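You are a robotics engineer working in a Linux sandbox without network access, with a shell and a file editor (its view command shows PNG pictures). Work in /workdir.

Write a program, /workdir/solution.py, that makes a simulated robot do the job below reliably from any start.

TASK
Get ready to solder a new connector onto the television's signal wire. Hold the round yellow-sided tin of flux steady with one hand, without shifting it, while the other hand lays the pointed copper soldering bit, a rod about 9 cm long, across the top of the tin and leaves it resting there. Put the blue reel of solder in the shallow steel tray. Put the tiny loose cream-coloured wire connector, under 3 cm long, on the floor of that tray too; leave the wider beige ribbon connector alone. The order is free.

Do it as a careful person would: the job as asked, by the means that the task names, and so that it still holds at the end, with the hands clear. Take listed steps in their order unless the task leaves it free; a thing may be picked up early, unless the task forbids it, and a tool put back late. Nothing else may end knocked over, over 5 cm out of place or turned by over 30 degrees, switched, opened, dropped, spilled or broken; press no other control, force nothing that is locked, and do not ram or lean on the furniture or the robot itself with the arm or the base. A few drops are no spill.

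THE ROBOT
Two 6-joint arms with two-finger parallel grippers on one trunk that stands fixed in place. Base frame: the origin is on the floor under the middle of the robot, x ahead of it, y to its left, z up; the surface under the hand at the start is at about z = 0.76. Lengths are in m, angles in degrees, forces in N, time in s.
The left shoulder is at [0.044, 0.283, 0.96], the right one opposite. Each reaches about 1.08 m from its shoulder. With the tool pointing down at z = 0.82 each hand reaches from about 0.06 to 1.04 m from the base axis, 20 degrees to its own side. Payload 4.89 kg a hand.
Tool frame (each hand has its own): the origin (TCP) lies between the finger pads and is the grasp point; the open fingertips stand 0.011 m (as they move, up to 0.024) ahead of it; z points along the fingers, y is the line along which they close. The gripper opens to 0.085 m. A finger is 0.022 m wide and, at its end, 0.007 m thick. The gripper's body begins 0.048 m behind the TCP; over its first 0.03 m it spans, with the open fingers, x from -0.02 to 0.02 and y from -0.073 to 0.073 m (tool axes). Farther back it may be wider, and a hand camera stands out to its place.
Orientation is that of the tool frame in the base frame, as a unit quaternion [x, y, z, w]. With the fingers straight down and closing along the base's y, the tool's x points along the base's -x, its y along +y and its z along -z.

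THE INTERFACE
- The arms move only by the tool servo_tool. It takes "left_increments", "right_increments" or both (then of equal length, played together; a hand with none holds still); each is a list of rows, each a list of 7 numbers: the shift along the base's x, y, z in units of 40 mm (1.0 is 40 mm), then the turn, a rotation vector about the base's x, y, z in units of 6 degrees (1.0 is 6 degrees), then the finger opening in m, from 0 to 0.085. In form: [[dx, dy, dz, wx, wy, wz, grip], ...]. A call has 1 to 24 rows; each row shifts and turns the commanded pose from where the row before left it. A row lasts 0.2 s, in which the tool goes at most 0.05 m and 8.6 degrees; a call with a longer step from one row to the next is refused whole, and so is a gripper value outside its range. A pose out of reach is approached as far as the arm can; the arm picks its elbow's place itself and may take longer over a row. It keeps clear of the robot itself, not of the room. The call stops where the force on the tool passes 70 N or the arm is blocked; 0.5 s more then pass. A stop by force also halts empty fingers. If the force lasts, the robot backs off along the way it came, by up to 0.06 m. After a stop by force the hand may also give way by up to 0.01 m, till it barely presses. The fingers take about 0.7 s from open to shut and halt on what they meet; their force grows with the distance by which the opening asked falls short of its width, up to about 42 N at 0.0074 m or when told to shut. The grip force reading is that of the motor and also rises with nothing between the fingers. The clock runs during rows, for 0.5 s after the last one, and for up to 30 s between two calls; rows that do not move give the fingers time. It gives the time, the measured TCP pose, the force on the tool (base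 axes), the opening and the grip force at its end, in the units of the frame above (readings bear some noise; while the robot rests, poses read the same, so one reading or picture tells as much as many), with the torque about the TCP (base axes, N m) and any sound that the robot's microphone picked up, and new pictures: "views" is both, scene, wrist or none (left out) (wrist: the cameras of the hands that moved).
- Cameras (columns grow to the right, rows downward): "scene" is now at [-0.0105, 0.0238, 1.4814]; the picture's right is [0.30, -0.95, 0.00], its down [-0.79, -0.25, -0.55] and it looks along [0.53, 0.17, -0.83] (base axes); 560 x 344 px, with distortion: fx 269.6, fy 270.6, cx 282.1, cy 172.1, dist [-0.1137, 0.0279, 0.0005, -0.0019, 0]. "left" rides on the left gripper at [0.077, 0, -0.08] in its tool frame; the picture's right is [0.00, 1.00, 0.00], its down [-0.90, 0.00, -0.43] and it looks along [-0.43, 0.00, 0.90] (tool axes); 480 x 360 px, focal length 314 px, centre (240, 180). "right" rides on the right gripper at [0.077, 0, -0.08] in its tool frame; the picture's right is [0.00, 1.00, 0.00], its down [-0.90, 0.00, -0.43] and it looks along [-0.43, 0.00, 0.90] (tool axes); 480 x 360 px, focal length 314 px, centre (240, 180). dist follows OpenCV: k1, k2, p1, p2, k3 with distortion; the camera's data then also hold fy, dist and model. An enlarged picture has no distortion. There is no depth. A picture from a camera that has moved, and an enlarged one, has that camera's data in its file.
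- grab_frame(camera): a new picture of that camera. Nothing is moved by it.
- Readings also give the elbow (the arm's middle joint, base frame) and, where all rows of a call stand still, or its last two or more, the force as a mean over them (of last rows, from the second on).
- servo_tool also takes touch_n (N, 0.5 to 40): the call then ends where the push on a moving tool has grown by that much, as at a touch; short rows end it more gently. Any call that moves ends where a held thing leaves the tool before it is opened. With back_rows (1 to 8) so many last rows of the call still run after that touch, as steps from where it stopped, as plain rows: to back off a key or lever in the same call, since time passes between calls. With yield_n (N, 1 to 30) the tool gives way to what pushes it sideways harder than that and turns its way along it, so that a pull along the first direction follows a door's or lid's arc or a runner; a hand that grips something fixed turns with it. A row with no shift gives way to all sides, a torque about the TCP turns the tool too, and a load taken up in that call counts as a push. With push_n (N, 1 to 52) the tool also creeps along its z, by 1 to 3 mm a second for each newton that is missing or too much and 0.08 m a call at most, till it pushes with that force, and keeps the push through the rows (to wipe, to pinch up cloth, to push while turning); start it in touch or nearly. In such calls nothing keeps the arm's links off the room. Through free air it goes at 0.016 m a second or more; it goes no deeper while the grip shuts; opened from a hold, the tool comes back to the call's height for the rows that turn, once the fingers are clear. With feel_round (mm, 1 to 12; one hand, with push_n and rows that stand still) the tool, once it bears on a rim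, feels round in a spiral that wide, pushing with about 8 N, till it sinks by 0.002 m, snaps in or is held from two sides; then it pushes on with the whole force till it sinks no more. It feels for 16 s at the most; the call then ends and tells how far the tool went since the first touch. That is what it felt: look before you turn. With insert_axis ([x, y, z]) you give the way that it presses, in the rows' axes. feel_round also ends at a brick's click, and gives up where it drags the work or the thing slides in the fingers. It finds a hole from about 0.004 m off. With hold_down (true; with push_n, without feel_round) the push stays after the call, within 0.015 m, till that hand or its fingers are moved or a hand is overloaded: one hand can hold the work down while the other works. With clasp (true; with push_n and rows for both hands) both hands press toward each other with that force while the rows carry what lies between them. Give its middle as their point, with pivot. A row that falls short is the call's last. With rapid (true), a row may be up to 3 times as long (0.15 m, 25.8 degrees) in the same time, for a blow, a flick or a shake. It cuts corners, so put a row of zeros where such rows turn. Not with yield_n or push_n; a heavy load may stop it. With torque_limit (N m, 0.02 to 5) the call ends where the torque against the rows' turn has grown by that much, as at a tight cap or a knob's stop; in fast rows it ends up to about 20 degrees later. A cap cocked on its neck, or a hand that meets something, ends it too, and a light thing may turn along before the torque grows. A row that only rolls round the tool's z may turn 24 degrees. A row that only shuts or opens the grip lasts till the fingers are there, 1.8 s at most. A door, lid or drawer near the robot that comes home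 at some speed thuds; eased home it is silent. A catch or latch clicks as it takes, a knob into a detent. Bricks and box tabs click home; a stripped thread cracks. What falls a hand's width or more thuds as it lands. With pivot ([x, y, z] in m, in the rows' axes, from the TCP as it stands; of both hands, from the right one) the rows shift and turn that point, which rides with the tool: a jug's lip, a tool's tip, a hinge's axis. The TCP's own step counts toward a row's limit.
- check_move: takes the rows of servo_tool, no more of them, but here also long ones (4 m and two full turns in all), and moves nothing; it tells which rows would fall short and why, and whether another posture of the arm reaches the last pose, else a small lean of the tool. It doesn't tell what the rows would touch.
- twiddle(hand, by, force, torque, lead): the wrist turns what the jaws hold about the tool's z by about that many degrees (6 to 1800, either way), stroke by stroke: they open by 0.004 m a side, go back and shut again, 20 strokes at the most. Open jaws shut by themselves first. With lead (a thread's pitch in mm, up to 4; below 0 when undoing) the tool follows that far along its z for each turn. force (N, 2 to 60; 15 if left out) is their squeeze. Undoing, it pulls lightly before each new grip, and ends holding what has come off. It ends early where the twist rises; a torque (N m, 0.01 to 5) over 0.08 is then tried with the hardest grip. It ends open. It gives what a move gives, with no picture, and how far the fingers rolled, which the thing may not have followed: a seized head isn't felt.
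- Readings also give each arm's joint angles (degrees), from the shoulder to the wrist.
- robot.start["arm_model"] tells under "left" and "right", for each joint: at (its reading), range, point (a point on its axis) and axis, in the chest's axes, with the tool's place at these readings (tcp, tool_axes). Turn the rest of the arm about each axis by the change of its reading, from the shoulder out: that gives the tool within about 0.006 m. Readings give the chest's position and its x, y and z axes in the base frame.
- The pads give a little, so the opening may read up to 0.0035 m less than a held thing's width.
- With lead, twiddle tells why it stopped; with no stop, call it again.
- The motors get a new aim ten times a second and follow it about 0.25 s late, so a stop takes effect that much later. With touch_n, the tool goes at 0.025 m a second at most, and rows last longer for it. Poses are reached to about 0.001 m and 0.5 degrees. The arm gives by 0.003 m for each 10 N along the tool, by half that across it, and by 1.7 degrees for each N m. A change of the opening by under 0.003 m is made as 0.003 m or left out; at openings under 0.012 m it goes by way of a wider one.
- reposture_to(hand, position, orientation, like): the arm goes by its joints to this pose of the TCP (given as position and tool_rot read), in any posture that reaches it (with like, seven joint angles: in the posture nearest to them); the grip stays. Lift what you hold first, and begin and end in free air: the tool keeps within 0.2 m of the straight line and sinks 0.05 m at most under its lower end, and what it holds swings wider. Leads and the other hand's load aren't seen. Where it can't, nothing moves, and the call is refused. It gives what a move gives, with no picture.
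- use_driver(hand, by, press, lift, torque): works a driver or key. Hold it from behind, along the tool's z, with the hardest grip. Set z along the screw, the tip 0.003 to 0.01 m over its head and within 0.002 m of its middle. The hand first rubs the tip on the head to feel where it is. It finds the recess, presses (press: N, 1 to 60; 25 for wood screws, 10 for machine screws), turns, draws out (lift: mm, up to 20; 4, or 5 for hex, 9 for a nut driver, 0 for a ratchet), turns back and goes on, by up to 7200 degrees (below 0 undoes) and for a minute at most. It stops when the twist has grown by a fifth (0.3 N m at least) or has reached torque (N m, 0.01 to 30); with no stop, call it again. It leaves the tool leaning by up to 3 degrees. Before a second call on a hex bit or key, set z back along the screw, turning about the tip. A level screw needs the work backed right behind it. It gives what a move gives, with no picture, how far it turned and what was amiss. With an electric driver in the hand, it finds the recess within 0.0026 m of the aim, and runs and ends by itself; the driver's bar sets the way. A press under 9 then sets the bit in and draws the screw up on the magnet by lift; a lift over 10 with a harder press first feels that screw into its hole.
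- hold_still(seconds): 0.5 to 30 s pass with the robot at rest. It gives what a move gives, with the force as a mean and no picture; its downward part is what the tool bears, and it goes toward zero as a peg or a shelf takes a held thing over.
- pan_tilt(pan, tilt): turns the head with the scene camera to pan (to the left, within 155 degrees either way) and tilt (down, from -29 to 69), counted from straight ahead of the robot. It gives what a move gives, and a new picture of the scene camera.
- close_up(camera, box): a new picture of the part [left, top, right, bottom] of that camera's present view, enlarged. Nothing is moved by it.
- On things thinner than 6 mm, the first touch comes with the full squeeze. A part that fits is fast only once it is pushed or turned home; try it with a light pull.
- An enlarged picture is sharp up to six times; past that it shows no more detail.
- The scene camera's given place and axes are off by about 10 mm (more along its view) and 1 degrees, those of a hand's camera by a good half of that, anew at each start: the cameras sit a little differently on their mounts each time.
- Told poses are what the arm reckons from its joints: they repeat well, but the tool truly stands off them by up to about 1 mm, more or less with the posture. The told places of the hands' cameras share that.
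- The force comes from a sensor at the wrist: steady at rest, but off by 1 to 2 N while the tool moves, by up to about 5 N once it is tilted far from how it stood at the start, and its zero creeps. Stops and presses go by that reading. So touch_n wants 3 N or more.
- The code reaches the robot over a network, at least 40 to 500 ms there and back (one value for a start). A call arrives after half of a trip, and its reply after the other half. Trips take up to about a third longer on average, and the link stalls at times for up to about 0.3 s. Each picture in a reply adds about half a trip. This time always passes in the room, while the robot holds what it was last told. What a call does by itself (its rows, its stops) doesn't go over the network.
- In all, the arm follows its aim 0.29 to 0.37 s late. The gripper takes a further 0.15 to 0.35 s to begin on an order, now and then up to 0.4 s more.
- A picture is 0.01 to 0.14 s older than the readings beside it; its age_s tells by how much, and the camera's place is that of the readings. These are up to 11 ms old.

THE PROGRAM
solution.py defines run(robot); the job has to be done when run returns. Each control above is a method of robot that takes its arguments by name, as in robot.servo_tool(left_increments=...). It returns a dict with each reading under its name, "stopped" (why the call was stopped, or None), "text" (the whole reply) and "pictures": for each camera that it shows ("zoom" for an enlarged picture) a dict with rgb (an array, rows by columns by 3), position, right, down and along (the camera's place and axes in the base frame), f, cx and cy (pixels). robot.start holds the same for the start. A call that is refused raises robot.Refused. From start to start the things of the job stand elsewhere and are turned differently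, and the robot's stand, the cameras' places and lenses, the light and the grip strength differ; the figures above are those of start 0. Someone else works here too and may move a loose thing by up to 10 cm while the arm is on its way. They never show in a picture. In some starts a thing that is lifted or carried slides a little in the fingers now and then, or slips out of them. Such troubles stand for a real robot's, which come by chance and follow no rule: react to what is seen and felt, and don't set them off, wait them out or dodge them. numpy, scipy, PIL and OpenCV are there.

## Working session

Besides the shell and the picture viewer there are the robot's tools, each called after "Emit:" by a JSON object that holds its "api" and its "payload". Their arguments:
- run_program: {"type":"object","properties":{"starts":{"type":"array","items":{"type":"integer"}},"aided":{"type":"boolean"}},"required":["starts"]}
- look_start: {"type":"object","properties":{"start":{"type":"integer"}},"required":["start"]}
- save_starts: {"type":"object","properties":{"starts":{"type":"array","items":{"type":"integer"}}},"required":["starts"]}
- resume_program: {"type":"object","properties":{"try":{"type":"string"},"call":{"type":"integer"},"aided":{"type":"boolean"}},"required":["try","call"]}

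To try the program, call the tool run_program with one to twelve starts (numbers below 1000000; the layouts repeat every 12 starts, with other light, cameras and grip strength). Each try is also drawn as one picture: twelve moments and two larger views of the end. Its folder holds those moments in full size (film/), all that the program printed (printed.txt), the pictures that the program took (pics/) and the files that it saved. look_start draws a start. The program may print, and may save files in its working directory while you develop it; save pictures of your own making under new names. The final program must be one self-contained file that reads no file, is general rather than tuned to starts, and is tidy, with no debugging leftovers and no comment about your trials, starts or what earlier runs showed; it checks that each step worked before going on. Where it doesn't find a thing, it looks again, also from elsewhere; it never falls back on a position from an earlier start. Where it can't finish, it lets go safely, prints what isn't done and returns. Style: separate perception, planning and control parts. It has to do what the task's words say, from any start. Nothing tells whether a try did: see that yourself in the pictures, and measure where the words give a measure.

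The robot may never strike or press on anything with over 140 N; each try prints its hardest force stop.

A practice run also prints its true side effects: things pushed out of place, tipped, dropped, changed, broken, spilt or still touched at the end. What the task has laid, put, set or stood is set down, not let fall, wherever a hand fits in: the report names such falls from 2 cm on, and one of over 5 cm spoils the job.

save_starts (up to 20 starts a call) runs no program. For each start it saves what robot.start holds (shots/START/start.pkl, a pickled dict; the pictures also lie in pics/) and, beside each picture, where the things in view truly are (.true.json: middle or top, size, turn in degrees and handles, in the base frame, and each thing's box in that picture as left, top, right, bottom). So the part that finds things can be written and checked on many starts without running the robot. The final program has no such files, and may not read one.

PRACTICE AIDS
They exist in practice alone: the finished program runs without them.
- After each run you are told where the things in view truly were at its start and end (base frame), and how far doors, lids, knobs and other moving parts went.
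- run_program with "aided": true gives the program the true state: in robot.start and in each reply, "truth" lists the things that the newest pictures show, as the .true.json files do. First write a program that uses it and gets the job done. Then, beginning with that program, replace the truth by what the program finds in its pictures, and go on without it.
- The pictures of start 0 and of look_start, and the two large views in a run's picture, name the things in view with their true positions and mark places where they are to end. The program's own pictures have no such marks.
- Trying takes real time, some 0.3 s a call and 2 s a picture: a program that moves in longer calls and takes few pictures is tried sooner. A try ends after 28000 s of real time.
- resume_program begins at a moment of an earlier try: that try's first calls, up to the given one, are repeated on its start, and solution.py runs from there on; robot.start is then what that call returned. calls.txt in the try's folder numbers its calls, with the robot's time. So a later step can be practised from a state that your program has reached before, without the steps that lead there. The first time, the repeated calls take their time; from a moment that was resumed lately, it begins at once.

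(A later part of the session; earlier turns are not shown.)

View /workdir/view/m.png

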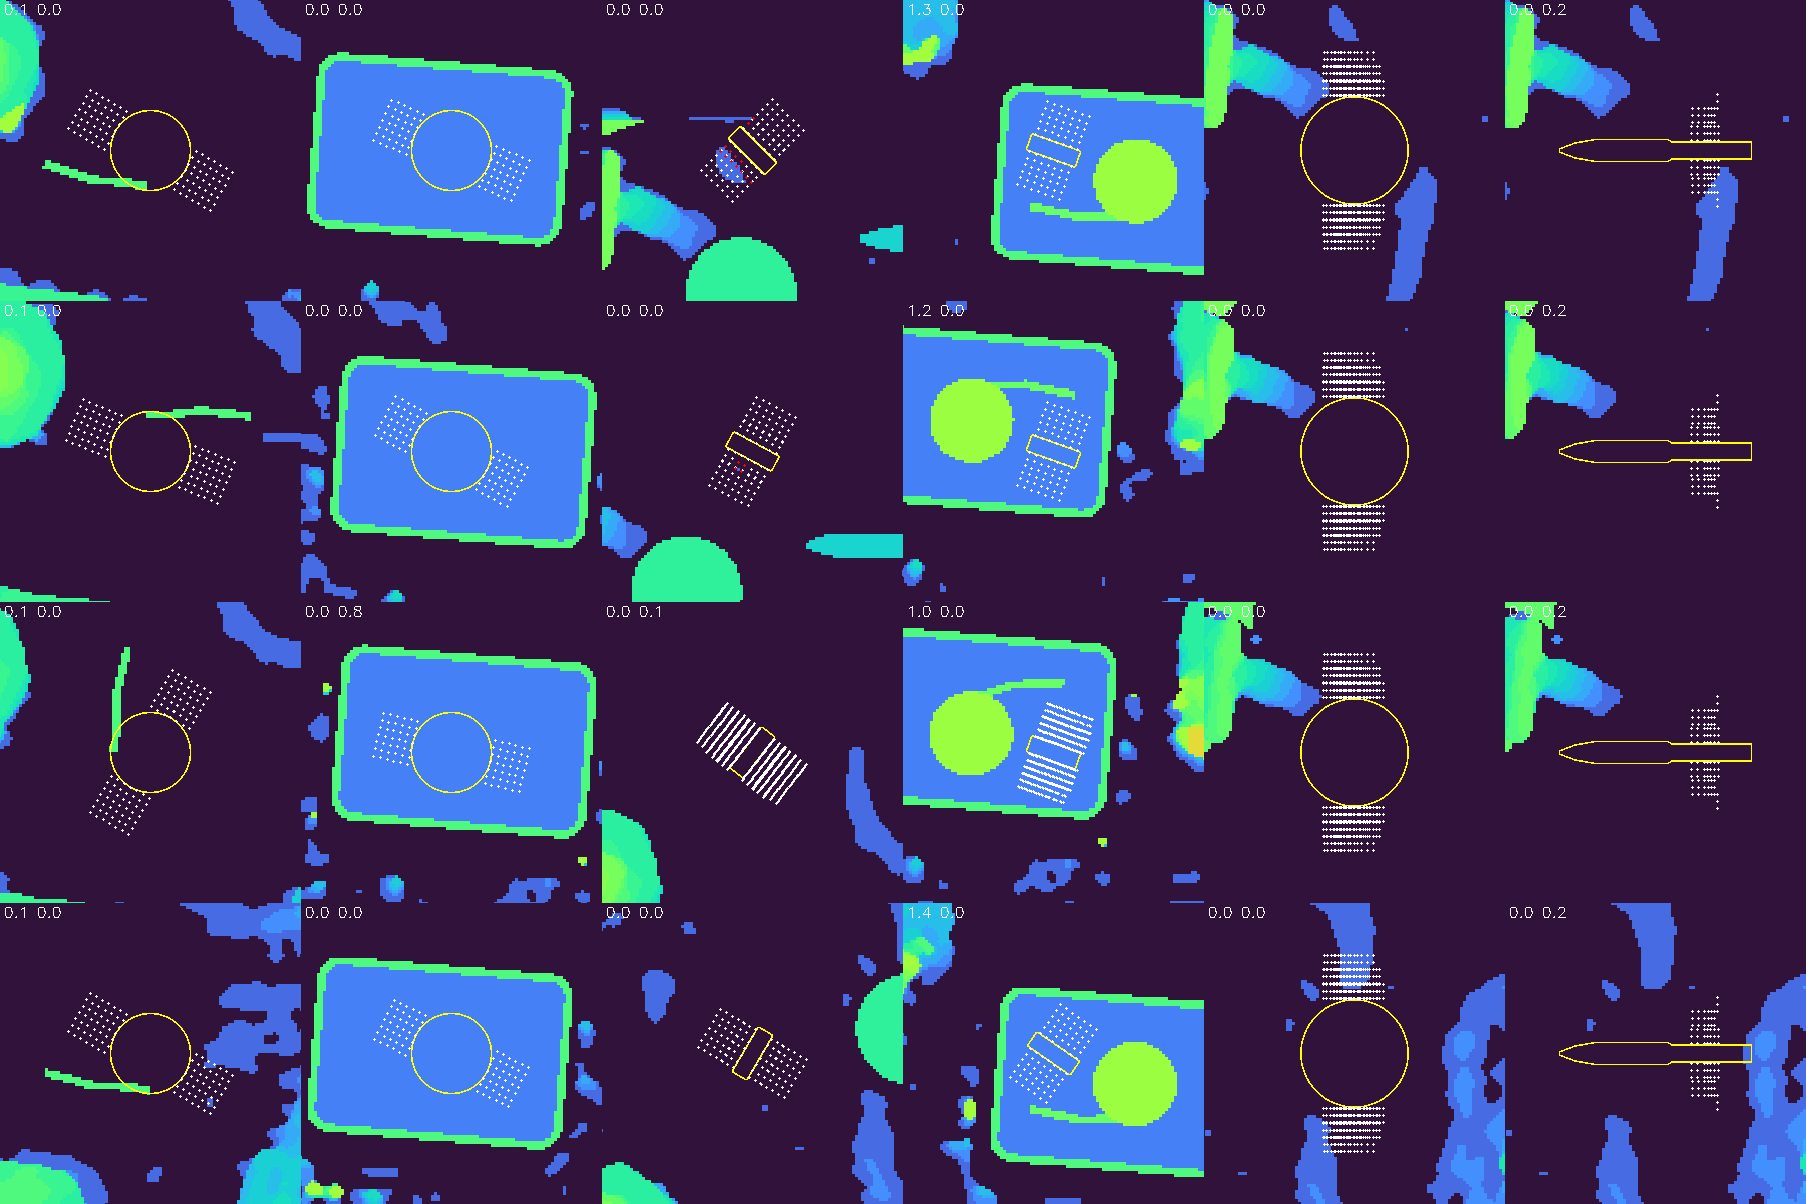

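```bash
cd /workdir && ls && wc -l src/*.py && cat dev/build.sh && cat dev/spy.py && cat src/a_geometry.py
```

```text
__pycache__
dev
pics
runs
shots
solution.py
src
start0
view
  266 src/a_geometry.py
  157 src/b_views.py
   73 src/c_relief.py
  154 src/d_finding.py
  198 src/e_planning.py
   97 src/f_control.py
  223 src/g_job.py
 1168 total
#!/bin/bash
# build.sh [dev]
cd /workdir
if [ "$1" = dev ]; then cat src/*.py dev/spy.py > solution.py; else cat src/*.py > solution.py; fi
python3 -m py_compile solution.py && wc -l solution.py


# ---- development only: logging ----
import pickle as _pk, builtins as _b, traceback as _tb, time as _time
_LOG=[]; _T={}; _f=open('log.txt','w'); _R=[None]
def print(*a):
    _f.write('[%6.1f] '%_R[0].now+' '.join(map(str,a))+'\n'); _f.flush()
class _Spy:
    def __init__(s,r): s._r=r; s.start=r.start; s.Refused=r.Refused; s.truth=r.start.get('truth'); s.now=0.0; s.n=0
    def __getattr__(s,k):
        f=getattr(s._r,k)
        def g(**kw):
            r=f(**kw); s.n+=1
            if r.get('pictures'): s.truth=r.get('truth')
            s.now=r.get('time',s.now)
            if r.get('stopped') and 'as much as was asked' not in r['stopped']: print('STOP call',s.n,r['stopped'][:200])
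            return r
        return g
_look0=Hand.look
def _look(s,at=None,radius=0.0,**kw):
    import inspect
    v=_look0(s,at,radius,**kw)
    tag='/'.join(f.function for f in inspect.stack(0)[1:4][::-1])
    _LOG.append(dict(tag=tag,hand=s.side,pic=dict(rgb=v.rgb.astype('u1'),position=v.told_place,right=v.told_axes[:,0],down=v.told_axes[:,1],along=v.told_axes[:,2],f=v.f,cx=v.centre[0]+.5,cy=v.centre[1]+.5),
        truth=s.robot.truth,tcp=s.pose.xyz,quat=s.rotation.as_quat(),width=s.width,zoom=at is not None,call=s.robot.n,time=s.robot.now)); v.number=len(_LOG)-1
    _M[s.side]=s.mount
    return v
_M={}
Hand.look=_look
_run0=run
def run(robot):
    _R[0]=_Spy(robot); t=_time.time()
    try: _run0(_R[0])
    except Exception: print(_tb.format_exc()); raise
    finally:
        print('END real %.0f s, calls %d, pictures %d'%(_time.time()-t,_R[0].n,len(_LOG)))
        _pk.dump(_LOG,open('views.pkl','wb')); _pk.dump({k:m.error for k,m in _M.items()},open('mounts.pkl','wb'))
"""Get a repair bench ready for soldering.

The reel of solder and the cream connector go into the steel tray. Then the right hand holds
the tin of flux while the left hand lays the copper bit across it.

The file has five parts: geometry, perception, planning, control and the job itself.
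Lengths are in metres and angles in degrees, in the robot's base frame.
"""
import functools
import itertools
import math
from collections.abc import Callable
from dataclasses import dataclass, replace

import cv2
import numpy as np
from scipy import ndimage, sparse
from scipy.optimize import minimize
from scipy.sparse.csgraph import dijkstra
from scipy.spatial.transform import Rotation


class Setback(Exception):
    """A step did not work; it may be tried again."""


# ======================================================================================
# Geometry: frames and the hand
# ======================================================================================

BENCH = 0.76
UP = np.array([0.0, 0.0, 1.0])

WIDE_OPEN = 0.085
FINGER_HALF_WIDTH = 0.011
CAMERA_PLACE = np.array([0.077, 0.0, -0.08])
CAMERA_TILT = 25.5


def heading(degrees):
    """The level unit vector at this angle from the base's x."""
    return np.array([math.cos(math.radians(degrees)), math.sin(math.radians(degrees)), 0.0])


def wrap(angle, period=360.0):
    return (angle + period / 2) % period - period / 2


def at_height(point, z):
    return np.array([point[0], point[1], z])


def level_distance(a, b):
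    return math.hypot(a[0] - b[0], a[1] - b[1])


def tip_reach(opening):
    """How far the fingertips stand ahead of the TCP; they swing forward as they shut."""
    link = 0.057
    return 0.0237 - (link - math.sqrt(link ** 2 - (opening / 2 - 0.006) ** 2))


def finger_boxes(opening):
    """Both fingers as boxes (low corner, high corner) in the tool frame: the pads, then what is behind them."""
    tip, half = tip_reach(opening), opening / 2
    parts = [((-0.011, half, tip - 0.037), (0.011, half + 0.007, tip)),
             ((-0.011, half + 0.007, tip - 0.037), (0.011, half + 0.014, tip - 0.006)),
             ((-0.014, half, tip - 0.058), (0.014, half + 0.027, tip - 0.040))]
    return np.array([box for low, high in parts
                     for box in ((low, high), ((low[0], -high[1], low[2]), (high[0], -low[1], high[2])))])


PALM_BOX = np.array([(-0.020, -0.073, -0.103), (0.020, 0.073, -0.036)])
WRIST_BOXES = np.array([((-0.038, -0.038, -0.160), (0.038, 0.038, -0.103)),
                        ((-0.054, -0.017, -0.119), (-0.031, 0.017, -0.083)),
                        ((0.038, -0.022, -0.120), (0.104, 0.022, -0.085))])


@dataclass(frozen=True)
class Pose:
    """A tool pose. The fingers point down, and by `lean` toward the heading `yaw`; they close
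    level and square to that heading. The camera rides on the side away from the heading."""
    xyz: np.ndarray
    yaw: float = 0.0
    lean: float = 0.0

    def rotation(self):
        return Rotation.from_euler("ZY", [self.yaw, 180.0 - self.lean], degrees=True)

    def shifted(self, shift):
        return replace(self, xyz=self.xyz + shift)

    def raised_to(self, z):
        return replace(self, xyz=at_height(self.xyz, max(z, self.xyz[2])))

    def toward(self, other, share):
        return Pose(self.xyz + share * (other.xyz - self.xyz), self.yaw + share * (other.yaw - self.yaw),
                    self.lean + share * (other.lean - self.lean))

    def to_base(self, points):
        return self.xyz + np.asarray(points) @ self.rotation.as_matrix().T

    def to_tool(self, points):
        return (np.asarray(points) - self.xyz) @ self.rotation.as_matrix()


@dataclass(frozen=True)
class Grid:
    """A level raster in the base frame: rows run along x, columns along y."""
    x0: float
    y0: float
    rows: int
    columns: int
    cell: float

    @classmethod
    def around(cls, point, radius, cell):
        count = int(round(radius / cell))
        return cls(point[0] - count * cell, point[1] - count * cell, 2 * count + 1, 2 * count + 1, cell)

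    @classmethod
    def of_work_area(cls, cell):
        """The part of the bench that the hands can reach."""
        return cls(0.31, -0.40, int(0.74 / cell), int(0.82 / cell), cell)

    def point(self, row, column, z):
        return np.stack(np.broadcast_arrays(self.x0 + row * self.cell, self.y0 + column * self.cell, z), axis=-1)

    def points(self, z):
        return self.point(*np.indices((self.rows, self.columns)), z)

    def nearest(self, points):
        """The rows and columns of the cells nearest to these points."""
        return (np.clip(np.rint((points[..., 0] - self.x0) / self.cell).astype(int), 0, self.rows - 1),
                np.clip(np.rint((points[..., 1] - self.y0) / self.cell).astype(int), 0, self.columns - 1))


# ======================================================================================
# Geometry: the things of the job
#
# An outline gives the signed distance, below zero inside, of points (u, v) in a thing's own frame.
# ======================================================================================

REEL_RADIUS, REEL_HOLE, REEL_HEIGHT = 0.020, 0.0088, 0.026
TAIL_PATH, TAIL_HEIGHT = ((0.010, 0.0254, 0.049), (0.0183, 0.0202, 0.0171)), 0.020
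CONNECTOR_LENGTH, CONNECTOR_WIDTH, CONNECTOR_HEIGHT = 0.026, 0.009, 0.007
CONNECTOR_SLOTS = np.arange(-2.5, 3) * 0.004
TIN_RADIUS, TIN_HEIGHT = 0.0275, 0.017
BIT_LENGTH, BIT_RADIUS = 0.096, 0.0052
BIT_PROFILE = ((-0.048, -0.008, -0.006, 0.030, 0.040, 0.048), (0.0044, 0.0044, 0.0055, 0.0055, 0.0038, 0.0008))
TRAY_LENGTH, TRAY_WIDTH, TRAY_CORNER, TRAY_FLOOR, TRAY_RIM = 0.126, 0.086, 0.011, 0.003, 0.020


def box_distance(u, v, length, width, corner):
    a, b = np.abs(u) - length / 2 + corner, np.abs(v) - width / 2 + corner
    return np.hypot(np.maximum(a, 0), np.maximum(b, 0)) + np.minimum(np.maximum(a, b), 0) - corner


def reel_outline(u, v):
    return np.hypot(u, v) - REEL_RADIUS


def flange_outline(u, v):
    return np.maximum(reel_outline(u, v), REEL_HOLE - np.hypot(u, v))


def tail_outline(u, v):
    """The stiff end of the solder wire, which stands out from the reel."""
    half = TAIL_PATH[0][-1] / 2
    return np.maximum(np.abs(v - np.interp(u, *TAIL_PATH)), np.abs(u - half) - half) - 0.001


def tin_outline(u, v):
    return np.hypot(u, v) - TIN_RADIUS + 0.0007


def tray_outline(u, v):
    return box_distance(u, v, TRAY_LENGTH, TRAY_WIDTH, TRAY_CORNER)


def tray_wall_outline(u, v):
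    return np.abs(tray_outline(u, v) + 0.001) - 0.001


def bit_outline(u, v):
    return np.maximum(np.abs(v) - np.interp(u, *BIT_PROFILE), np.abs(u) - BIT_LENGTH / 2)


def connector_outline(u, v):
    return box_distance(u, v, CONNECTOR_LENGTH, CONNECTOR_WIDTH - 0.0005, 0.0008)


def slotted_outline(u, v):
    slots = np.min([box_distance(u - place, v, 0.002, 0.005, 0.0) for place in CONNECTOR_SLOTS], axis=0)
    return np.maximum(connector_outline(u, v), -slots)


@dataclass(frozen=True)
class Shape:
    """A kind of thing: the room that it takes, and how it looks from above."""
    name: str
    parts: tuple            # outline and top of each solid part; the part to grasp comes first
    face: Callable          # the outline that is looked for
    height: float           # of that outline
    reach: float            # of that outline from its middle
    period: float           # the turn after which it looks the same; 0 if it is round
    cell: float             # the fineness at which it is looked at
    tint: tuple             # a mix of the logs of red, green and blue, which is higher by 1 or more
    tinted: tuple           # in this band of distances from the outline
    untinted: tuple         # than in this one
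    least_score: float

    @property
    def margin(self):
        return self.reach + self.untinted[1]

    @property
    def yaw_step(self):
        return math.degrees(3.0 * self.cell / self.reach)

    def rim(self):
        """The corners of the convex figure round all its parts."""
        points = Grid.around((0, 0), TRAY_LENGTH, 0.001).points(0.0)[..., :2]
        inside = np.any([outline(points[..., 0], points[..., 1]) < 0.0005 for outline, _ in self.parts], axis=0)
        return cv2.convexHull(np.float32(points[inside]))[:, 0]


REEL = Shape("reel of solder", ((reel_outline, REEL_HEIGHT), (tail_outline, TAIL_HEIGHT)),
             flange_outline, REEL_HEIGHT, reach=REEL_RADIUS, period=0, cell=0.001,
             tint=(-1.3, 0.0, 1.3), tinted=(-1, -0.001), untinted=(0.004, 0.014), least_score=0.40)
TIN = Shape("tin of flux", ((tin_outline, TIN_HEIGHT),),
            tin_outline, TIN_HEIGHT, reach=TIN_RADIUS, period=0, cell=0.001,
            tint=(0.0, 11.0, -11.0), tinted=(0.0, 0.004), untinted=(0.014, 0.02), least_score=0.36)
TRAY = Shape("tray", ((tray_outline, TRAY_FLOOR), (tray_wall_outline, TRAY_RIM)),
             tray_outline, TRAY_RIM, reach=0.6 * TRAY_LENGTH, period=180, cell=0.0012,
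             tint=(-9.0, 0.0, 9.0), tinted=(-0.005, 0.001), untinted=(0.01, 0.016), least_score=0.36)
BIT = Shape("copper bit", ((bit_outline, 2 * BIT_RADIUS),),
            bit_outline, BIT_RADIUS, reach=BIT_LENGTH / 2, period=360, cell=0.001,
            tint=(3.5, -3.5, 0.0), tinted=(-1, -0.001), untinted=(0.003, 0.008), least_score=0.38)
CONNECTOR = Shape("cream connector", ((connector_outline, CONNECTOR_HEIGHT),),
                  slotted_outline, CONNECTOR_HEIGHT, reach=0.53 * CONNECTOR_LENGTH, period=180, cell=0.0006,
                  tint=(0.7, 1.4, 0.0), tinted=(-1, -0.0003), untinted=(0.002, 0.006), least_score=0.25)
TUMBLED_CONNECTOR = replace(CONNECTOR, face=connector_outline, height=0.006, least_score=0.40)


@dataclass(frozen=True)
class Thing:
    """A thing in its place: the middle of its underside, its turn, and how well it was seen there."""
    shape: Shape
    foot: np.ndarray
    yaw: float = 0.0
    score: float = 0.0

    def to_base(self, points):
        points = np.asarray(points)
        return self.foot + points[..., :1] * heading(self.yaw) + points[..., 1:] * heading(self.yaw + 90)

    def to_own(self, points):
        offsets = np.asarray(points) - self.foot
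        return offsets @ heading(self.yaw), offsets @ heading(self.yaw + 90)

    def corners(self):
        rim = self.to_base(self.shape.rim)
        return np.vstack([rim, rim + max(top for _, top in self.shape.parts) * UP])
```

```bash
cd /workdir && cat src/b_views.py src/c_relief.py
```

```text
# ======================================================================================
# Perception: pictures, plan views and the cameras' true mounts
# ======================================================================================

class Mount:
    """How a hand's camera truly sits: a shift and a turn from its told place, in its own axes."""

    def __init__(self):
        self.error = np.zeros(6)


class View:
    """One picture of a hand's camera, with the pixels that the hand itself hides."""

    def __init__(self, picture, mount, pose, opening):
        self.rgb = np.ascontiguousarray(picture["rgb"], dtype=np.float32)
        self.mount = mount
        self.told_place = np.array(picture["position"], dtype=float)
        self.told_axes = np.column_stack([picture["right"], picture["down"], picture["along"]])
        self.f, self.centre = picture["f"], np.array([picture["cx"], picture["cy"]]) - 0.5
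        self.clear = self._clear_of_hand(pose, opening)
        self.usual_logs = np.median(np.log(self.rgb[self.clear > 0][::7] + 10.0), axis=0)

    def _clear_of_hand(self, pose, opening):
        margin = 0.002 if self.mount.error.any() else 0.008
        boxes = [(np.maximum(low - margin, [-1, -1, -0.06]), high + margin)
                 for low, high in (*finger_boxes(opening), PALM_BOX)]
        return self.clear_of([pose.to_base(list(itertools.product(*zip(*box)))) for box in boxes])

    def clear_of(self, bodies):
        """The pixels that none of these convex bodies covers; each is given by its corners."""
        clear = np.full(self.rgb.shape[:2], 255, np.uint8)
        for corners in bodies:
            pixels = np.clip(self.project(corners), -9999, 9999)
            cv2.fillConvexPoly(clear, cv2.convexHull(pixels.round().astype(np.int32)), 0)
        return clear

    def camera(self, error=None):
        """The camera's place, and its axes (right, down, along) as columns."""
        error = self.mount.error if error is None else error
        return (self.told_place + self.told_axes @ error[:3],
                self.told_axes @ Rotation.from_rotvec(error[3:]).as_matrix())

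    def project(self, points):
        place, axes = self.camera()
        local = (np.asarray(points) - place) @ axes
        return self.centre + self.f * local[..., :2] / np.maximum(local[..., 2:], 1e-3)

    def ground(self, pixels, z, error=None):
        """Where the rays of these pixels meet the level plane at height z."""
        place, axes = self.camera(error)
        flat = (np.asarray(pixels) - self.centre) / self.f
        rays = flat @ axes[:, :2].T + axes[:, 2]
        return place + rays * ((z - place[2]) / rays[..., 2:])

    def pixel_size(self, point):
        """The length that one pixel spans at this point."""
        place, axes = self.camera()
        return float((np.asarray(point) - place) @ axes[:, 2]) / self.f

    def sample(self, image, points):
        """The image's values at these points, and which of them are in view."""
        pixels = np.float32(self.project(points)).reshape(-1, points.shape[-2], 2)
        return (cv2.remap(image, pixels, None, cv2.INTER_LINEAR).reshape(points.shape[:-1]),
                cv2.remap(self.clear, pixels, None, cv2.INTER_NEAREST).reshape(points.shape[:-1]) > 0)

    def plan(self, grid, z, image=None):
        """The picture as seen from straight above, true to scale at height z, and its valid cells."""
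        place, axes = self.camera()
        lens = np.array([[self.f, 0, self.centre[0]], [0, self.f, self.centre[1]], [0, 0, 1]])
        steps = np.column_stack([[0, grid.cell, 0], [grid.cell, 0, 0], grid.point(0, 0, z) - place])
        warp, size = lens @ axes.T @ steps, (grid.columns, grid.rows)
        if image is None:
            fineness = grid.cell / self.pixel_size(grid.point(grid.rows / 2, grid.columns / 2, z))
            image = blurred(self.rgb, 0.4 * fineness) if 1.5 < fineness < 20 else self.rgb
        values = cv2.warpPerspective(image, warp, size, flags=cv2.INTER_LINEAR | cv2.WARP_INVERSE_MAP,
                                     borderMode=cv2.BORDER_REPLICATE)
        valid = cv2.warpPerspective(self.clear, warp, size, flags=cv2.INTER_NEAREST | cv2.WARP_INVERSE_MAP) > 0
        depth = np.add.outer(warp[2, 1] * np.arange(grid.rows), warp[2, 0] * np.arange(grid.columns)) + warp[2, 2]
        return values, valid & (depth > 0.03)


def blurred(image, sigma):
    return cv2.GaussianBlur(image, (0, 0), sigma)


def brightness(rgb):
    return np.log(rgb.mean(axis=-1) + 8.0)


def grain(rgb, fine, coarse):
    """The fine texture of a picture, free of light and shade."""
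    light = brightness(rgb)
    return blurred(light, fine) - blurred(light, coarse)


WORK_AREA = Grid.of_work_area(0.001)


def parabola_peak(before, peak, after):
    return 0.5 * (before - after) / min(before - 2 * peak + after, -1e-6)


def match_patches(first, second, search):
    """Pairs of grid cells at which two plan views show the same patch of the bench."""
    (image_a, valid_a), (image_b, valid_b) = first, second
    half, reach = 14, 14 + search
    usable = (ndimage.minimum_filter(valid_a, 2 * half + 1, mode="constant")
              & ndimage.minimum_filter(valid_b, 2 * reach + 1, mode="constant"))
    pairs = []
    for row, column in np.argwhere(usable[::20, ::20]) * 20:
        patch = image_a[row - half:row + half + 1, column - half:column + half + 1]
        window = image_b[row - reach:row + reach + 1, column - reach:column + reach + 1]
        fit = cv2.matchTemplate(window, patch, cv2.TM_CCOEFF_NORMED)
        i, j = np.unravel_index(fit.argmax(), fit.shape)
        if fit[i, j] < 0.55 or not (0 < i < 2 * search and 0 < j < 2 * search):
            continue
        pairs.append([row, column, row + i - search + parabola_peak(*fit[i - 1:i + 2, j]),
                      column + j - search + parabola_peak(*fit[i, j - 1:j + 2])])
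    return np.reshape(pairs, (-1, 4))


def calibrate(views):
    """Set the cameras' mounts so that all views agree on where the bench's grain lies.
    Returns, for the least certain mount, how many matched patches agree to within a millimetre."""
    mounts = list(dict.fromkeys(view.mount for view in views))
    spread = np.tile([0.005] * 3 + [math.radians(0.6)] * 3, len(mounts))
    for search, tolerance in ((22, 0.003), (6, 0.0008), (3, 0.0004)):
        plans = [view.plan(WORK_AREA, BENCH) for view in views]
        plans = [(np.clip(grain(rgb, 1.0, 4.0), -0.06, 0.06), valid) for rgb, valid in plans]
        links = []
        for (a, plan_a), (b, plan_b) in itertools.combinations(zip(views, plans), 2):
            cells = match_patches(plan_a, plan_b, search)
            if len(cells):
                links.append((a, a.project(WORK_AREA.point(cells[:, 0], cells[:, 1], BENCH)),
                              b, b.project(WORK_AREA.point(cells[:, 2], cells[:, 3], BENCH))))
        if not links:
            return 0

        def gaps(scaled):
            errors = dict(zip(mounts, (scaled * spread).reshape(-1, 6)))
            return [np.linalg.norm(a.ground(in_a, BENCH, errors[a.mount]) - b.ground(in_b, BENCH, errors[b.mount]),
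                                   axis=1) for a, in_a, b, in_b in links]

        def misfit(scaled):
            ratio = np.concatenate(gaps(scaled)) / tolerance
            return np.sum(ratio ** 2 / (1 + ratio ** 2)) + scaled @ scaled

        start = np.concatenate([mount.error for mount in mounts]) / spread
        best = minimize(misfit, start, method="BFGS", options={"maxiter": 60, "gtol": 0.05}).x
        for mount, error in zip(mounts, (best * spread).reshape(-1, 6)):
            mount.error = error
    agreeing = [int(np.sum(gap < 0.001)) for gap in gaps(best)]
    return min(sum(count for count, (a, _, b, _) in zip(agreeing, links) if mount in (a.mount, b.mount))
               for mount in mounts)


# ======================================================================================
# Perception: the relief of the bench
# ======================================================================================

RELIEF_GRID = Grid.of_work_area(0.0015)
RELIEF_LEVELS = np.concatenate([np.arange(0, 32, 2), np.arange(32, 80, 4), np.arange(80, 170, 6)]) / 1000


def stereo_features(view, bodies):
    """A picture's texture at an even contrast, its two hues, and which pixels count: not the bodies'."""
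    counts = np.float32(cv2.erode(view.clear & view.clear_of(bodies), np.ones((5, 5))) > 0)

    def mean(image, sigma):
        return blurred(image * counts, sigma) / (blurred(counts, sigma) + 1e-4)

    logs = np.log(blurred(view.rgb, 0.7) + 10.0) - view.usual_logs
    light = logs.mean(axis=-1)
    texture = light - mean(light, 3.0)
    texture /= np.sqrt(mean(texture ** 2, 2.0) + 0.012 ** 2)
    return np.dstack([texture, (logs[..., :2] - logs[..., 1:]) / 0.15, counts])


def agreement_at(level, views, features):
    """How alike the views are at each cell, if all that they show lay at this level."""
    sums, squares = np.zeros((2, RELIEF_GRID.rows, RELIEF_GRID.columns, 4), np.float32)
    for view, image in zip(views, features):
        values, valid = view.plan(RELIEF_GRID, BENCH + level, image)
        valid = (valid & (values[..., 3] > 0.99)).view(np.uint8)
        cv2.accumulate(values, sums, valid)
        cv2.accumulateSquare(values, squares, valid)
    count = sums[..., 3]
    pairs = count * (count - 1)
    weight = 1 / (pairs + 3)
    spread = count[..., None] * squares - sums ** 2
    hue_gap = (spread[..., 1] + spread[..., 2]) * weight
    shared = (sums[..., 0] ** 2 - squares[..., 0]) * weight - 0.25 * hue_gap / (1 + hue_gap)
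    energy = squares[..., 0] * np.maximum(count - 1, 0) * weight + 0.25
    return sum(share * blurred(shared, window) / blurred(energy, window) for share, window in ((0.6, 1.6), (0.4, 5.0)))


def measure_relief(views, bodies):
    """The height over the bench of all but the given bodies: the level at which the views agree best."""
    features = [stereo_features(view, bodies) for view in views]
    agreement = np.array([agreement_at(level, views, features) - 0.8 * level for level in RELIEF_LEVELS])
    balance = sum(np.where(valid, values[..., 3] - 0.6, 0) for values, valid in
                  (view.plan(RELIEF_GRID, BENCH, image) for view, image in zip(views, features)))
    hidden = balance < -0.5
    sure = ndimage.grey_opening(blurred(agreement.max(axis=0), 4.0), 9) > 0.13
    heights = ndimage.median_filter(RELIEF_LEVELS[agreement.argmax(axis=0)] * (sure & ~hidden), 5)
    heights = np.minimum(heights, np.maximum(ndimage.grey_opening(heights, 9), 0.03))
    return Relief(BENCH + np.where(sure | hidden, heights, ndimage.maximum_filter(heights * sure, 21)))


class Relief:
    """The z of the highest surface at each cell."""

    def __init__(self, tops):
        self.tops = np.float32(tops)
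        self._widened = {}

    def with_parts(self, thing, parts):
        u, v = thing.to_own(RELIEF_GRID.points(BENCH))
        return Relief(np.max([self.tops, *((outline(u, v) < 0.001) * (thing.foot[2] + top) for outline, top in parts)],
                             axis=0))

    def top(self, points, margin):
        """The z of the highest surface within the margin of each point."""
        if margin not in self._widened:
            size = 2 * round(margin / RELIEF_GRID.cell) + 1
            self._widened[margin] = cv2.dilate(self.tops, cv2.getStructuringElement(cv2.MORPH_ELLIPSE, (size, size)))
        return self._widened[margin][RELIEF_GRID.nearest(points)]
```

```bash
cd /workdir && cat src/d_finding.py src/e_planning.py
```

```text
# ======================================================================================
# Perception: finding things by their outlines and tints
# ======================================================================================

def edge_field(logs):
    """Edges as vectors of their doubled angle, so that their sense does not count; none is longer than 1."""
    channels = blurred(np.dstack([logs.mean(axis=-1), 1.5 * (logs[..., :2] - logs[..., 1:])]), 0.8)
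    along_x, along_y = np.gradient(channels, axis=(0, 1))
    xx, yy, xy = (blurred(product.sum(axis=-1), 0.6) for product in (along_x ** 2, along_y ** 2, along_x * along_y))
    scale = xx + yy + 0.5 * blurred(xx + yy, 3.0) + 0.03 ** 2
    return np.dstack([xx - yy, 2 * xy]) / scale[..., None]


def evidence(shape, views, grid, floor):
    """Edges and tint at the height of the shape's outline, as a mean over the views, and where any of them sees."""
    sums = np.zeros((grid.rows, grid.columns, 3), np.float32)
    count = np.zeros((grid.rows, grid.columns, 1), np.float32)
    for view in views:
        rgb, valid = view.plan(grid, floor + shape.height)
        if valid.any():
            logs = np.log(rgb + 10.0) - view.usual_logs
            sums += np.dstack([edge_field(logs), logs @ np.float32(shape.tint)]) * valid[..., None]
            count += valid[..., None]
    return np.dstack([sums / np.maximum(count, 1), np.sign(count)])


def stencils(shape, yaw, cell):
    """The outline's edges, its weight and the two bands, as filters for this turn of the shape."""
    distance = shape.face(*Thing(shape, np.zeros(3), yaw).to_own(Grid.around((0, 0), shape.margin, cell).points(0.0)))
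    slope_x, slope_y = np.gradient(distance)
    angle = 2 * np.arctan2(slope_y, slope_x)
    line = np.exp(-0.5 * (distance / (0.7 * cell)) ** 2)
    line /= line.sum()
    bands = [(low < distance) & (distance < high) for low, high in (shape.tinted, shape.untinted)]
    return np.float32([line * np.cos(angle), line * np.sin(angle), line, *(band / band.sum() for band in bands)])


def correlate(image, stencil):
    return cv2.filter2D(image, -1, stencil, borderType=cv2.BORDER_CONSTANT)


def under(image, stencil):
    """The same, at just those places where the stencil lies wholly on the image."""
    return cv2.matchTemplate(image, stencil, cv2.TM_CCORR)


def candidates(shape, views, grid, floor, count=4):
    """The likeliest places and turns of the shape on this grid, from a search at half its fineness."""
    fields = evidence(shape, views, grid, floor)[:grid.rows // 2 * 2, :grid.columns // 2 * 2]
    edge_a, edge_b, tint, _ = cv2.split(cv2.resize(fields, None, fx=0.5, fy=0.5, interpolation=cv2.INTER_AREA))
    yaws = np.arange(0, min(shape.period, 180) or 1, shape.yaw_step)
    scores = []
    for yaw in yaws:
        line_a, line_b, _, tinted, untinted = stencils(shape, yaw, 2 * grid.cell)
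        edges = correlate(edge_a, line_a) + correlate(edge_b, line_b)
        scores.append(edges * np.clip(correlate(tint, tinted - untinted), 0, 1))
    best, turn = np.max(scores, axis=0), np.argmax(scores, axis=0)
    peaks = np.argwhere(best == ndimage.maximum_filter(best, 5))
    peaks = peaks[np.argsort(-best[tuple(peaks.T)])[:count]]
    return [Thing(shape, grid.point(2 * row + 0.5, 2 * column + 0.5, floor), yaws[turn[row, column]])
            for row, column in peaks]


def refine(thing, views, slack=0.008):
    """The best fit of a thing within the slack of where it is thought to be."""
    shape, floor = thing.shape, thing.foot[2]
    grid = Grid.around(thing.foot, shape.margin + slack, shape.cell)
    edge_a, edge_b, tint, seen = cv2.split(evidence(shape, views, grid, floor))
    yaws = [thing.yaw]
    if shape.period:
        yaws = np.add.outer(thing.yaw + np.arange(0, shape.period, 180), shape.yaw_step * np.linspace(-1, 1, 9)).ravel()
    best = replace(thing, score=0.0)
    for yaw in yaws:
        line_a, line_b, line, tinted, untinted = stencils(shape, yaw, grid.cell)
        edges = (under(edge_a, line_a) + under(edge_b, line_b)) / np.maximum(under(seen, line), 0.6)
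        contrast = (under(tint, tinted) / np.maximum(under(seen, tinted), 0.2)
                    - under(tint, untinted) / np.maximum(under(seen, untinted), 0.2))
        score = edges * np.clip(contrast, 0, 1)
        row, column = np.unravel_index(score.argmax(), score.shape)
        if score[row, column] > best.score:
            near = np.pad(edges, 1, mode="reflect")[row:row + 3, column:column + 3]
            shift = np.clip([parabola_peak(*near[:, 1]), parabola_peak(*near[1])], -0.5, 0.5) + len(line) // 2
            foot = grid.point(row + shift[0], column + shift[1], floor)
            best = Thing(shape, foot, wrap(yaw), float(score[row, column]))
    return best


def find(shape, views, places):
    """The best fit of the shape in these places (grid, z of the floor), or None if none is good enough."""
    fits = [refine(rough, views) for grid, floor in places for rough in candidates(shape, views, grid, floor)]
    best = max(fits, key=lambda thing: thing.score)
    print('  find', shape.name, best.foot.round(4), round(best.yaw), round(best.score, 2))
    return best if best.score >= shape.least_score else None


def turned_by_tail(reel, views):
    """The reel, turned so that its tail lies on the thin pale line that the views show; None if they show none."""
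    along = np.linspace(0.016, TAIL_PATH[0][-1], 34)
    strips = np.stack(np.broadcast_arrays(along, np.interp(along, *TAIL_PATH) + np.arange(-8, 9)[:, None] * 0.0004), -1)
    yaws = np.arange(-180.0, 180.0)
    points = np.array([replace(reel, yaw=yaw).to_base(strips) for yaw in yaws]) + TAIL_HEIGHT * UP
    total = np.zeros(len(yaws))
    for view in views:
        blue, seen = view.sample(blurred(np.log(view.rgb[..., 2] + 10), 0.6), points)
        ridge = (blue[:, 4:-4] - np.maximum(blue[:, :-8], blue[:, 8:])) * seen[:, 4:-4]
        total += np.clip(ridge / 0.2, 0, 1).mean(axis=-1).max(axis=-1)
    total = ndimage.gaussian_filter1d(total, 1.0, mode="wrap")
    best = yaws[total.argmax()]
    print('  tail', best, total.max().round(2), total[np.abs(wrap(yaws - best)) > 15].max().round(2))
    return replace(reel, yaw=best) if total.max() > 1.5 * total[np.abs(wrap(yaws - best)) > 15].max() else None


def find_fallen(shape, views, point):
    """A thing that was lost near this point: it may lie on something else, or on its side."""
    places = [(Grid.around(point, 0.07 + shape.margin, shape.cell), BENCH + rise) for rise in np.arange(0, 0.04, 0.004)]
    return find(shape, views, places) or (find(TUMBLED_CONNECTOR, views, places) if shape is CONNECTOR else None)


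class Scene:
    """What a survey shows: the things of the job, and the relief of everything else."""

    def __init__(self, views, lost):
        """`lost` tells, by name, where things have slipped out of the fingers."""
        self.things = {}
        for shape, support in ((TRAY, None), (TIN, None), (REEL, TRAY), (CONNECTOR, TRAY), (BIT, TIN)):
            places = [(Grid.of_work_area(shape.cell), BENCH)]
            if support and support.name in self.things:
                places.append((Grid.around(self[support].foot, support.reach + shape.margin, shape.cell),
                               BENCH + support.parts[0][1]))
            thing = find(shape, views, places)
            if not thing and shape.name in lost:
                thing = find_fallen(shape, views, lost[shape.name])
            if thing and shape is REEL:
                thing = turned_by_tail(thing, views)
            if thing:
                self.note(thing)
        self.background = measure_relief(views, [thing.corners() for thing in self.things.values()])

    def __getitem__(self, shape):
        if shape.name not in self.things:
            raise Setback(f"the {shape.name} was not found")
        return self.things[shape.name]

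    def note(self, thing):
        self.things[thing.shape.name] = thing

    def obstacles(self, *grasped):
        """The relief of everything but what is to be grasped of these things."""
        relief, names = self.background, [thing.shape.name for thing in grasped]
        for name, thing in self.things.items():
            relief = relief.with_parts(thing, thing.shape.parts[1:] if name in names else thing.shape.parts)
        return relief


# ======================================================================================
# Planning: grasps, places and routes
# ======================================================================================

ARM_BASE = {"left": np.array([0.06, 0.42, 0.96]), "right": np.array([0.06, -0.42, 0.96])}
MIDDLE_YAW = {"left": -30.0, "right": 30.0}
HOVER = 0.10
PAIR_LEAN = 30.0
BIT_PINCH = 0.026


@dataclass(frozen=True)
class Grasp:
    """A pose of the hand at a thing, with the thing's width between the fingers, their opening
    on the way in, and the opening to ask for so that they hold it."""
    thing: Thing
    pose: Pose
    width: float
    opening: float
    squeeze: float

    def moved_to(self, thing, side):
        """The same grasp when the thing stands there."""
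        place = thing.to_base(self.thing.to_own(self.pose.xyz)) + (self.pose.xyz[2] - self.thing.foot[2]) * UP
        yaw = hand_yaw(self.pose.yaw + thing.yaw - self.thing.yaw, side)
        return replace(self, thing=thing, pose=Pose(place, yaw, self.pose.lean))


def hand_yaw(yaw, side):
    """The same heading, counted within the wrist's range."""
    return MIDDLE_YAW[side] + wrap(yaw - MIDDLE_YAW[side])


def pinch(point, yaw, lean, width):
    """The pose in which the pads, at this width, reach down to the point and cover what is over it."""
    pose = Pose(np.zeros(3), yaw, lean)
    lowest_corner = point - FINGER_HALF_WIDTH * (1 - lean / 35) * heading(yaw)
    return pose.shifted(lowest_corner - pose.to_base([FINGER_HALF_WIDTH, 0, tip_reach(width)]))


@functools.cache
def hand_points(opening, width):
    """Points that fill the hand, and the room that its fingers sweep as they shut to this width."""
    points = []
    for low, high in (*finger_boxes(opening), *finger_boxes(width)[:2], PALM_BOX, *WRIST_BOXES):
        spacing = 0.004 if high[2] > 0 else 0.011
        ticks = [np.linspace(a, b, math.ceil((b - a) / spacing) + 1) for a, b in zip(low, high)]
        points += itertools.product(*ticks)
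    return np.array(points)


def crowding(relief, points):
    """A cost for points that lie in the relief or close to it."""
    cost = 0.0
    for margin, weight in ((0.0, 1.0), (0.003, 0.4), (0.0075, 0.15), (0.015, 0.03)):
        depth = np.clip((relief.top(points, margin) - 0.001 - points[:, 2]) / 0.004, 0, 1)
        cost += weight * math.sqrt(depth @ depth)
    return cost


def strain(pose, side):
    """A cost for a pose near the end of the arm's reach or of the wrist's range."""
    wrist = pose.to_base([0, 0, -0.242]) - ARM_BASE[side]
    outward = math.sqrt(max(wrist[0] ** 2 + wrist[1] ** 2 - 0.127 ** 2, 0)) - 0.1
    spare = 0.817 - math.hypot(outward, wrist[2])
    twist = abs(pose.yaw - MIDDLE_YAW[side])
    return 10 * max(1 - spare / 0.03, 0) ** 2 + (max(twist - 125, 0) / 6) ** 2 + 0.2 * (twist / 125) ** 2


def grasp_cost(grasp, side, relief, rise=HOVER, opening=None):
    points = grasp.pose.to_base(hand_points(opening or grasp.opening, grasp.width))
    return crowding(relief, points) + strain(grasp.pose.shifted(rise * UP), side)


def repeat_cost(grasp, failed):
    """A cost for a grasp that is much like one that has failed."""
    return sum(3.0 for other in failed if np.linalg.norm(other.pose.xyz - grasp.pose.xyz) < 0.004
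               and abs(wrap(other.pose.yaw - grasp.pose.yaw, 180)) < 15)


def reel_grasps(reel):
    width = 2 * REEL_RADIUS
    for yaw, lean in itertools.product(np.arange(-180, 180, 7.5), (0, 12, 22)):
        yield Grasp(reel, pinch(reel.foot + 0.002 * UP, hand_yaw(yaw, "right"), lean, width), width, 0.054, 0.0), 0.0


def connector_grasps(connector):
    """Across it, at its middle or toward an end, or else lengthwise; each with a cost."""
    ways = [(0, CONNECTOR_WIDTH, shift, 100 * abs(shift)) for shift in (0, -0.005, 0.005, -0.009, 0.009)]
    for (turn, width, shift, cost), back, lean, gap in itertools.product(
            [*ways, (90, CONNECTOR_LENGTH, 0, 1.0)], (0, 180), (0, 12, 22), (0.013, 0.008)):
        point = connector.to_base([shift, 0]) + 0.001 * UP
        pose = pinch(point, hand_yaw(connector.yaw + turn + back, "right"), lean, width)
        yield Grasp(connector, pose, width, width + gap, width - 0.005), cost + (gap < 0.01) * 0.8


def wall_gap(tray, points):
    """How far the nearest of these points is from the tray's wall, counted inward."""
    return -np.max(tray_outline(*tray.to_own(points)))


def tray_spots(tray, shape, relief):
    """For each turn of a thing, its best few places on the tray's floor, each with a cost."""
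    for turn in range(0, 360, 15):
        spots = []
        for place in itertools.product(np.arange(-42, 43, 6) / 1000, np.arange(-24, 25, 6) / 1000):
            spot = Thing(shape, tray.to_base(place) + TRAY_FLOOR * UP, tray.yaw + turn)
            rim = spot.to_base(shape.rim)
            gap = wall_gap(tray, rim)
            if gap > 0.005:
                spots.append((spot, crowding(relief, rim) + 150 * max(0.016 - gap, 0)))
        yield from sorted(spots, key=lambda pair: pair[1])[:8]


def release_opening(grasp):
    return grasp.width + 0.007


def plan_stowing(grasps, spots, relief, failed):
    """The best pair of a grasp and the same grasp at a spot in the tray."""
    ranked = sorted(((cost + grasp_cost(grasp, "right", relief) + repeat_cost(grasp, failed) + grasp.pose.lean / 60,
                      grasp) for grasp, cost in grasps), key=lambda pair: pair[0])
    spots = sorted(spots, key=lambda pair: pair[1])
    least, plan = math.inf, None
    for pick_cost, grasp in ranked:
        for spot, spot_cost in spots:
            put = grasp.moved_to(spot, "right")
            cost = pick_cost + spot_cost + abs(put.pose.yaw - grasp.pose.yaw) / 400
            if cost < least:
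                cost += grasp_cost(put, "right", relief, 0.06, release_opening(put))
            if cost < least:
                least, plan = cost, (grasp, put)
                INFO = pick_cost, spot_cost
    if plan is None:
        raise Setback("there is no room in the tray")
    print('  plan cost %.2f pick %.2f spot %.2f' % (least, *INFO), 'yaw %.0f -> %.0f lean %.0f' % (plan[0].pose.yaw, plan[1].pose.yaw, plan[0].pose.lean), 'opening', plan[0].opening, 'at', plan[1].thing.foot.round(3), round(plan[1].thing.yaw))
    return plan


def plan_route(relief, start, goal):
    """Level waypoints from start to goal that keep over the free bench where they can."""
    grid = Grid.of_work_area(0.01)
    cells = grid.points(BENCH)
    raised = sum(np.maximum(relief.top(cells, margin) - BENCH - 0.005, 0) for margin in (0.01, 0.02, 0.035))
    toll = (1 + 100 * raised).ravel()
    number = np.arange(toll.size).reshape(raised.shape)
    sides = [(number[:-1], number[1:], 1), (number[:, :-1], number[:, 1:], 1),
             (number[:-1, :-1], number[1:, 1:], 1.41), (number[:-1, 1:], number[1:, :-1], 1.41)]
    graph = sum(sparse.coo_matrix((length * (toll[a.ravel()] + toll[b.ravel()]), (a.ravel(), b.ravel())),
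                                  shape=(toll.size, toll.size)) for a, b, length in sides)
    first, last = number[grid.nearest(start)], number[grid.nearest(goal)]
    before = dijkstra(graph, directed=False, indices=first, return_predecessors=True)[1]
    path = [last]
    while path[-1] != first:
        path.append(before[path[-1]])
    points = ndimage.gaussian_filter1d(cells.reshape(-1, 3)[path[::-1]], 2.0, axis=0, mode="nearest")
    return np.array([at_height(start, BENCH), *points[3:-3], at_height(goal, BENCH)])


def plan_carry(relief, grasp, put, side):
    """Poses that take a thing from its grasp to over its place, no higher than the route needs."""
    route = plan_route(relief, grasp.thing.foot, put.thing.foot)
    z = max(np.minimum(relief.top(route, 0.045), BENCH + 0.036).max(), relief.top(route, 0.02).max(),
            grasp.thing.foot[2] + 0.02) + 0.009
    lengths = np.concatenate([[0], np.cumsum(np.linalg.norm(np.diff(route, axis=0), axis=1))])
    turn = put.pose.yaw - grasp.pose.yaw
    poses = []
    for share in np.linspace(0, 1, math.ceil(max(lengths[-1] / 0.017, abs(turn) / 7.5)) + 2):
        x, y = (np.interp(share * lengths[-1], lengths, route[:, axis]) for axis in (0, 1))
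        poses.append(grasp.moved_to(replace(grasp.thing, foot=np.array([x, y, z]), yaw=grasp.thing.yaw + share * turn), side).pose)
    print('  carry z %.3f length %.2f' % (z, lengths[-1]))
    return poses


def plan_laying(bit, tin, scene, failed):
    """The left hand's grasp of the bit, that grasp with the bit across the tin, and the right hand's
    grasp of the tin. The hands lean toward each other from opposite sides, which keeps them apart."""
    relief, grasps = scene.obstacles(bit), []
    for back, shift in itertools.product((0, 180), (BIT_PINCH, BIT_PINCH - 0.006)):
        yaw = hand_yaw(bit.yaw + back, "left")
        pose = pinch(bit.foot - shift * heading(yaw) + 0.0015 * UP, yaw, PAIR_LEAN, 2 * BIT_RADIUS)
        grasp = Grasp(bit, pose, 2 * BIT_RADIUS, 0.028, 0.0)
        grasps.append((grasp_cost(grasp, "left", relief) + repeat_cost(grasp, failed)
                       + (abs(wrap(yaw + 90)) / 60) ** 2 + 100 * (BIT_PINCH - shift), grasp))
    grasp = min(grasps, key=lambda pair: pair[0])[1]
    relief, plans = scene.obstacles(bit, tin), []
    for turn, skew in itertools.product(range(-60, 61, 10), (-15, 0, 15)):
        laid = Thing(BIT, tin.foot + TIN_HEIGHT * UP, bit.yaw + turn - 90 - grasp.pose.yaw)
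        put = grasp.moved_to(laid, "left")
        pose = pinch(tin.foot + 0.005 * UP - 0.003 * heading(90 + turn + skew), 90 + turn + skew, PAIR_LEAN, 2 * TIN_RADIUS)
        hold = Grasp(tin, pose, 2 * TIN_RADIUS, 0.070, 0.050)
        plans.append((grasp_cost(put, "left", relief) + grasp_cost(hold, "right", relief) + repeat_cost(hold, failed)
                      + (turn / 60) ** 2 + abs(skew) / 20, put, hold))
    best = min(plans, key=lambda plan: plan[0])
    print('  lay costs', [round(float(c), 2) for c, _ in grasps], round(best[0], 2), 'yaws', round(grasp.pose.yaw), round(best[1].pose.yaw), round(best[2].pose.yaw))
    return (grasp, *best[1:])
```

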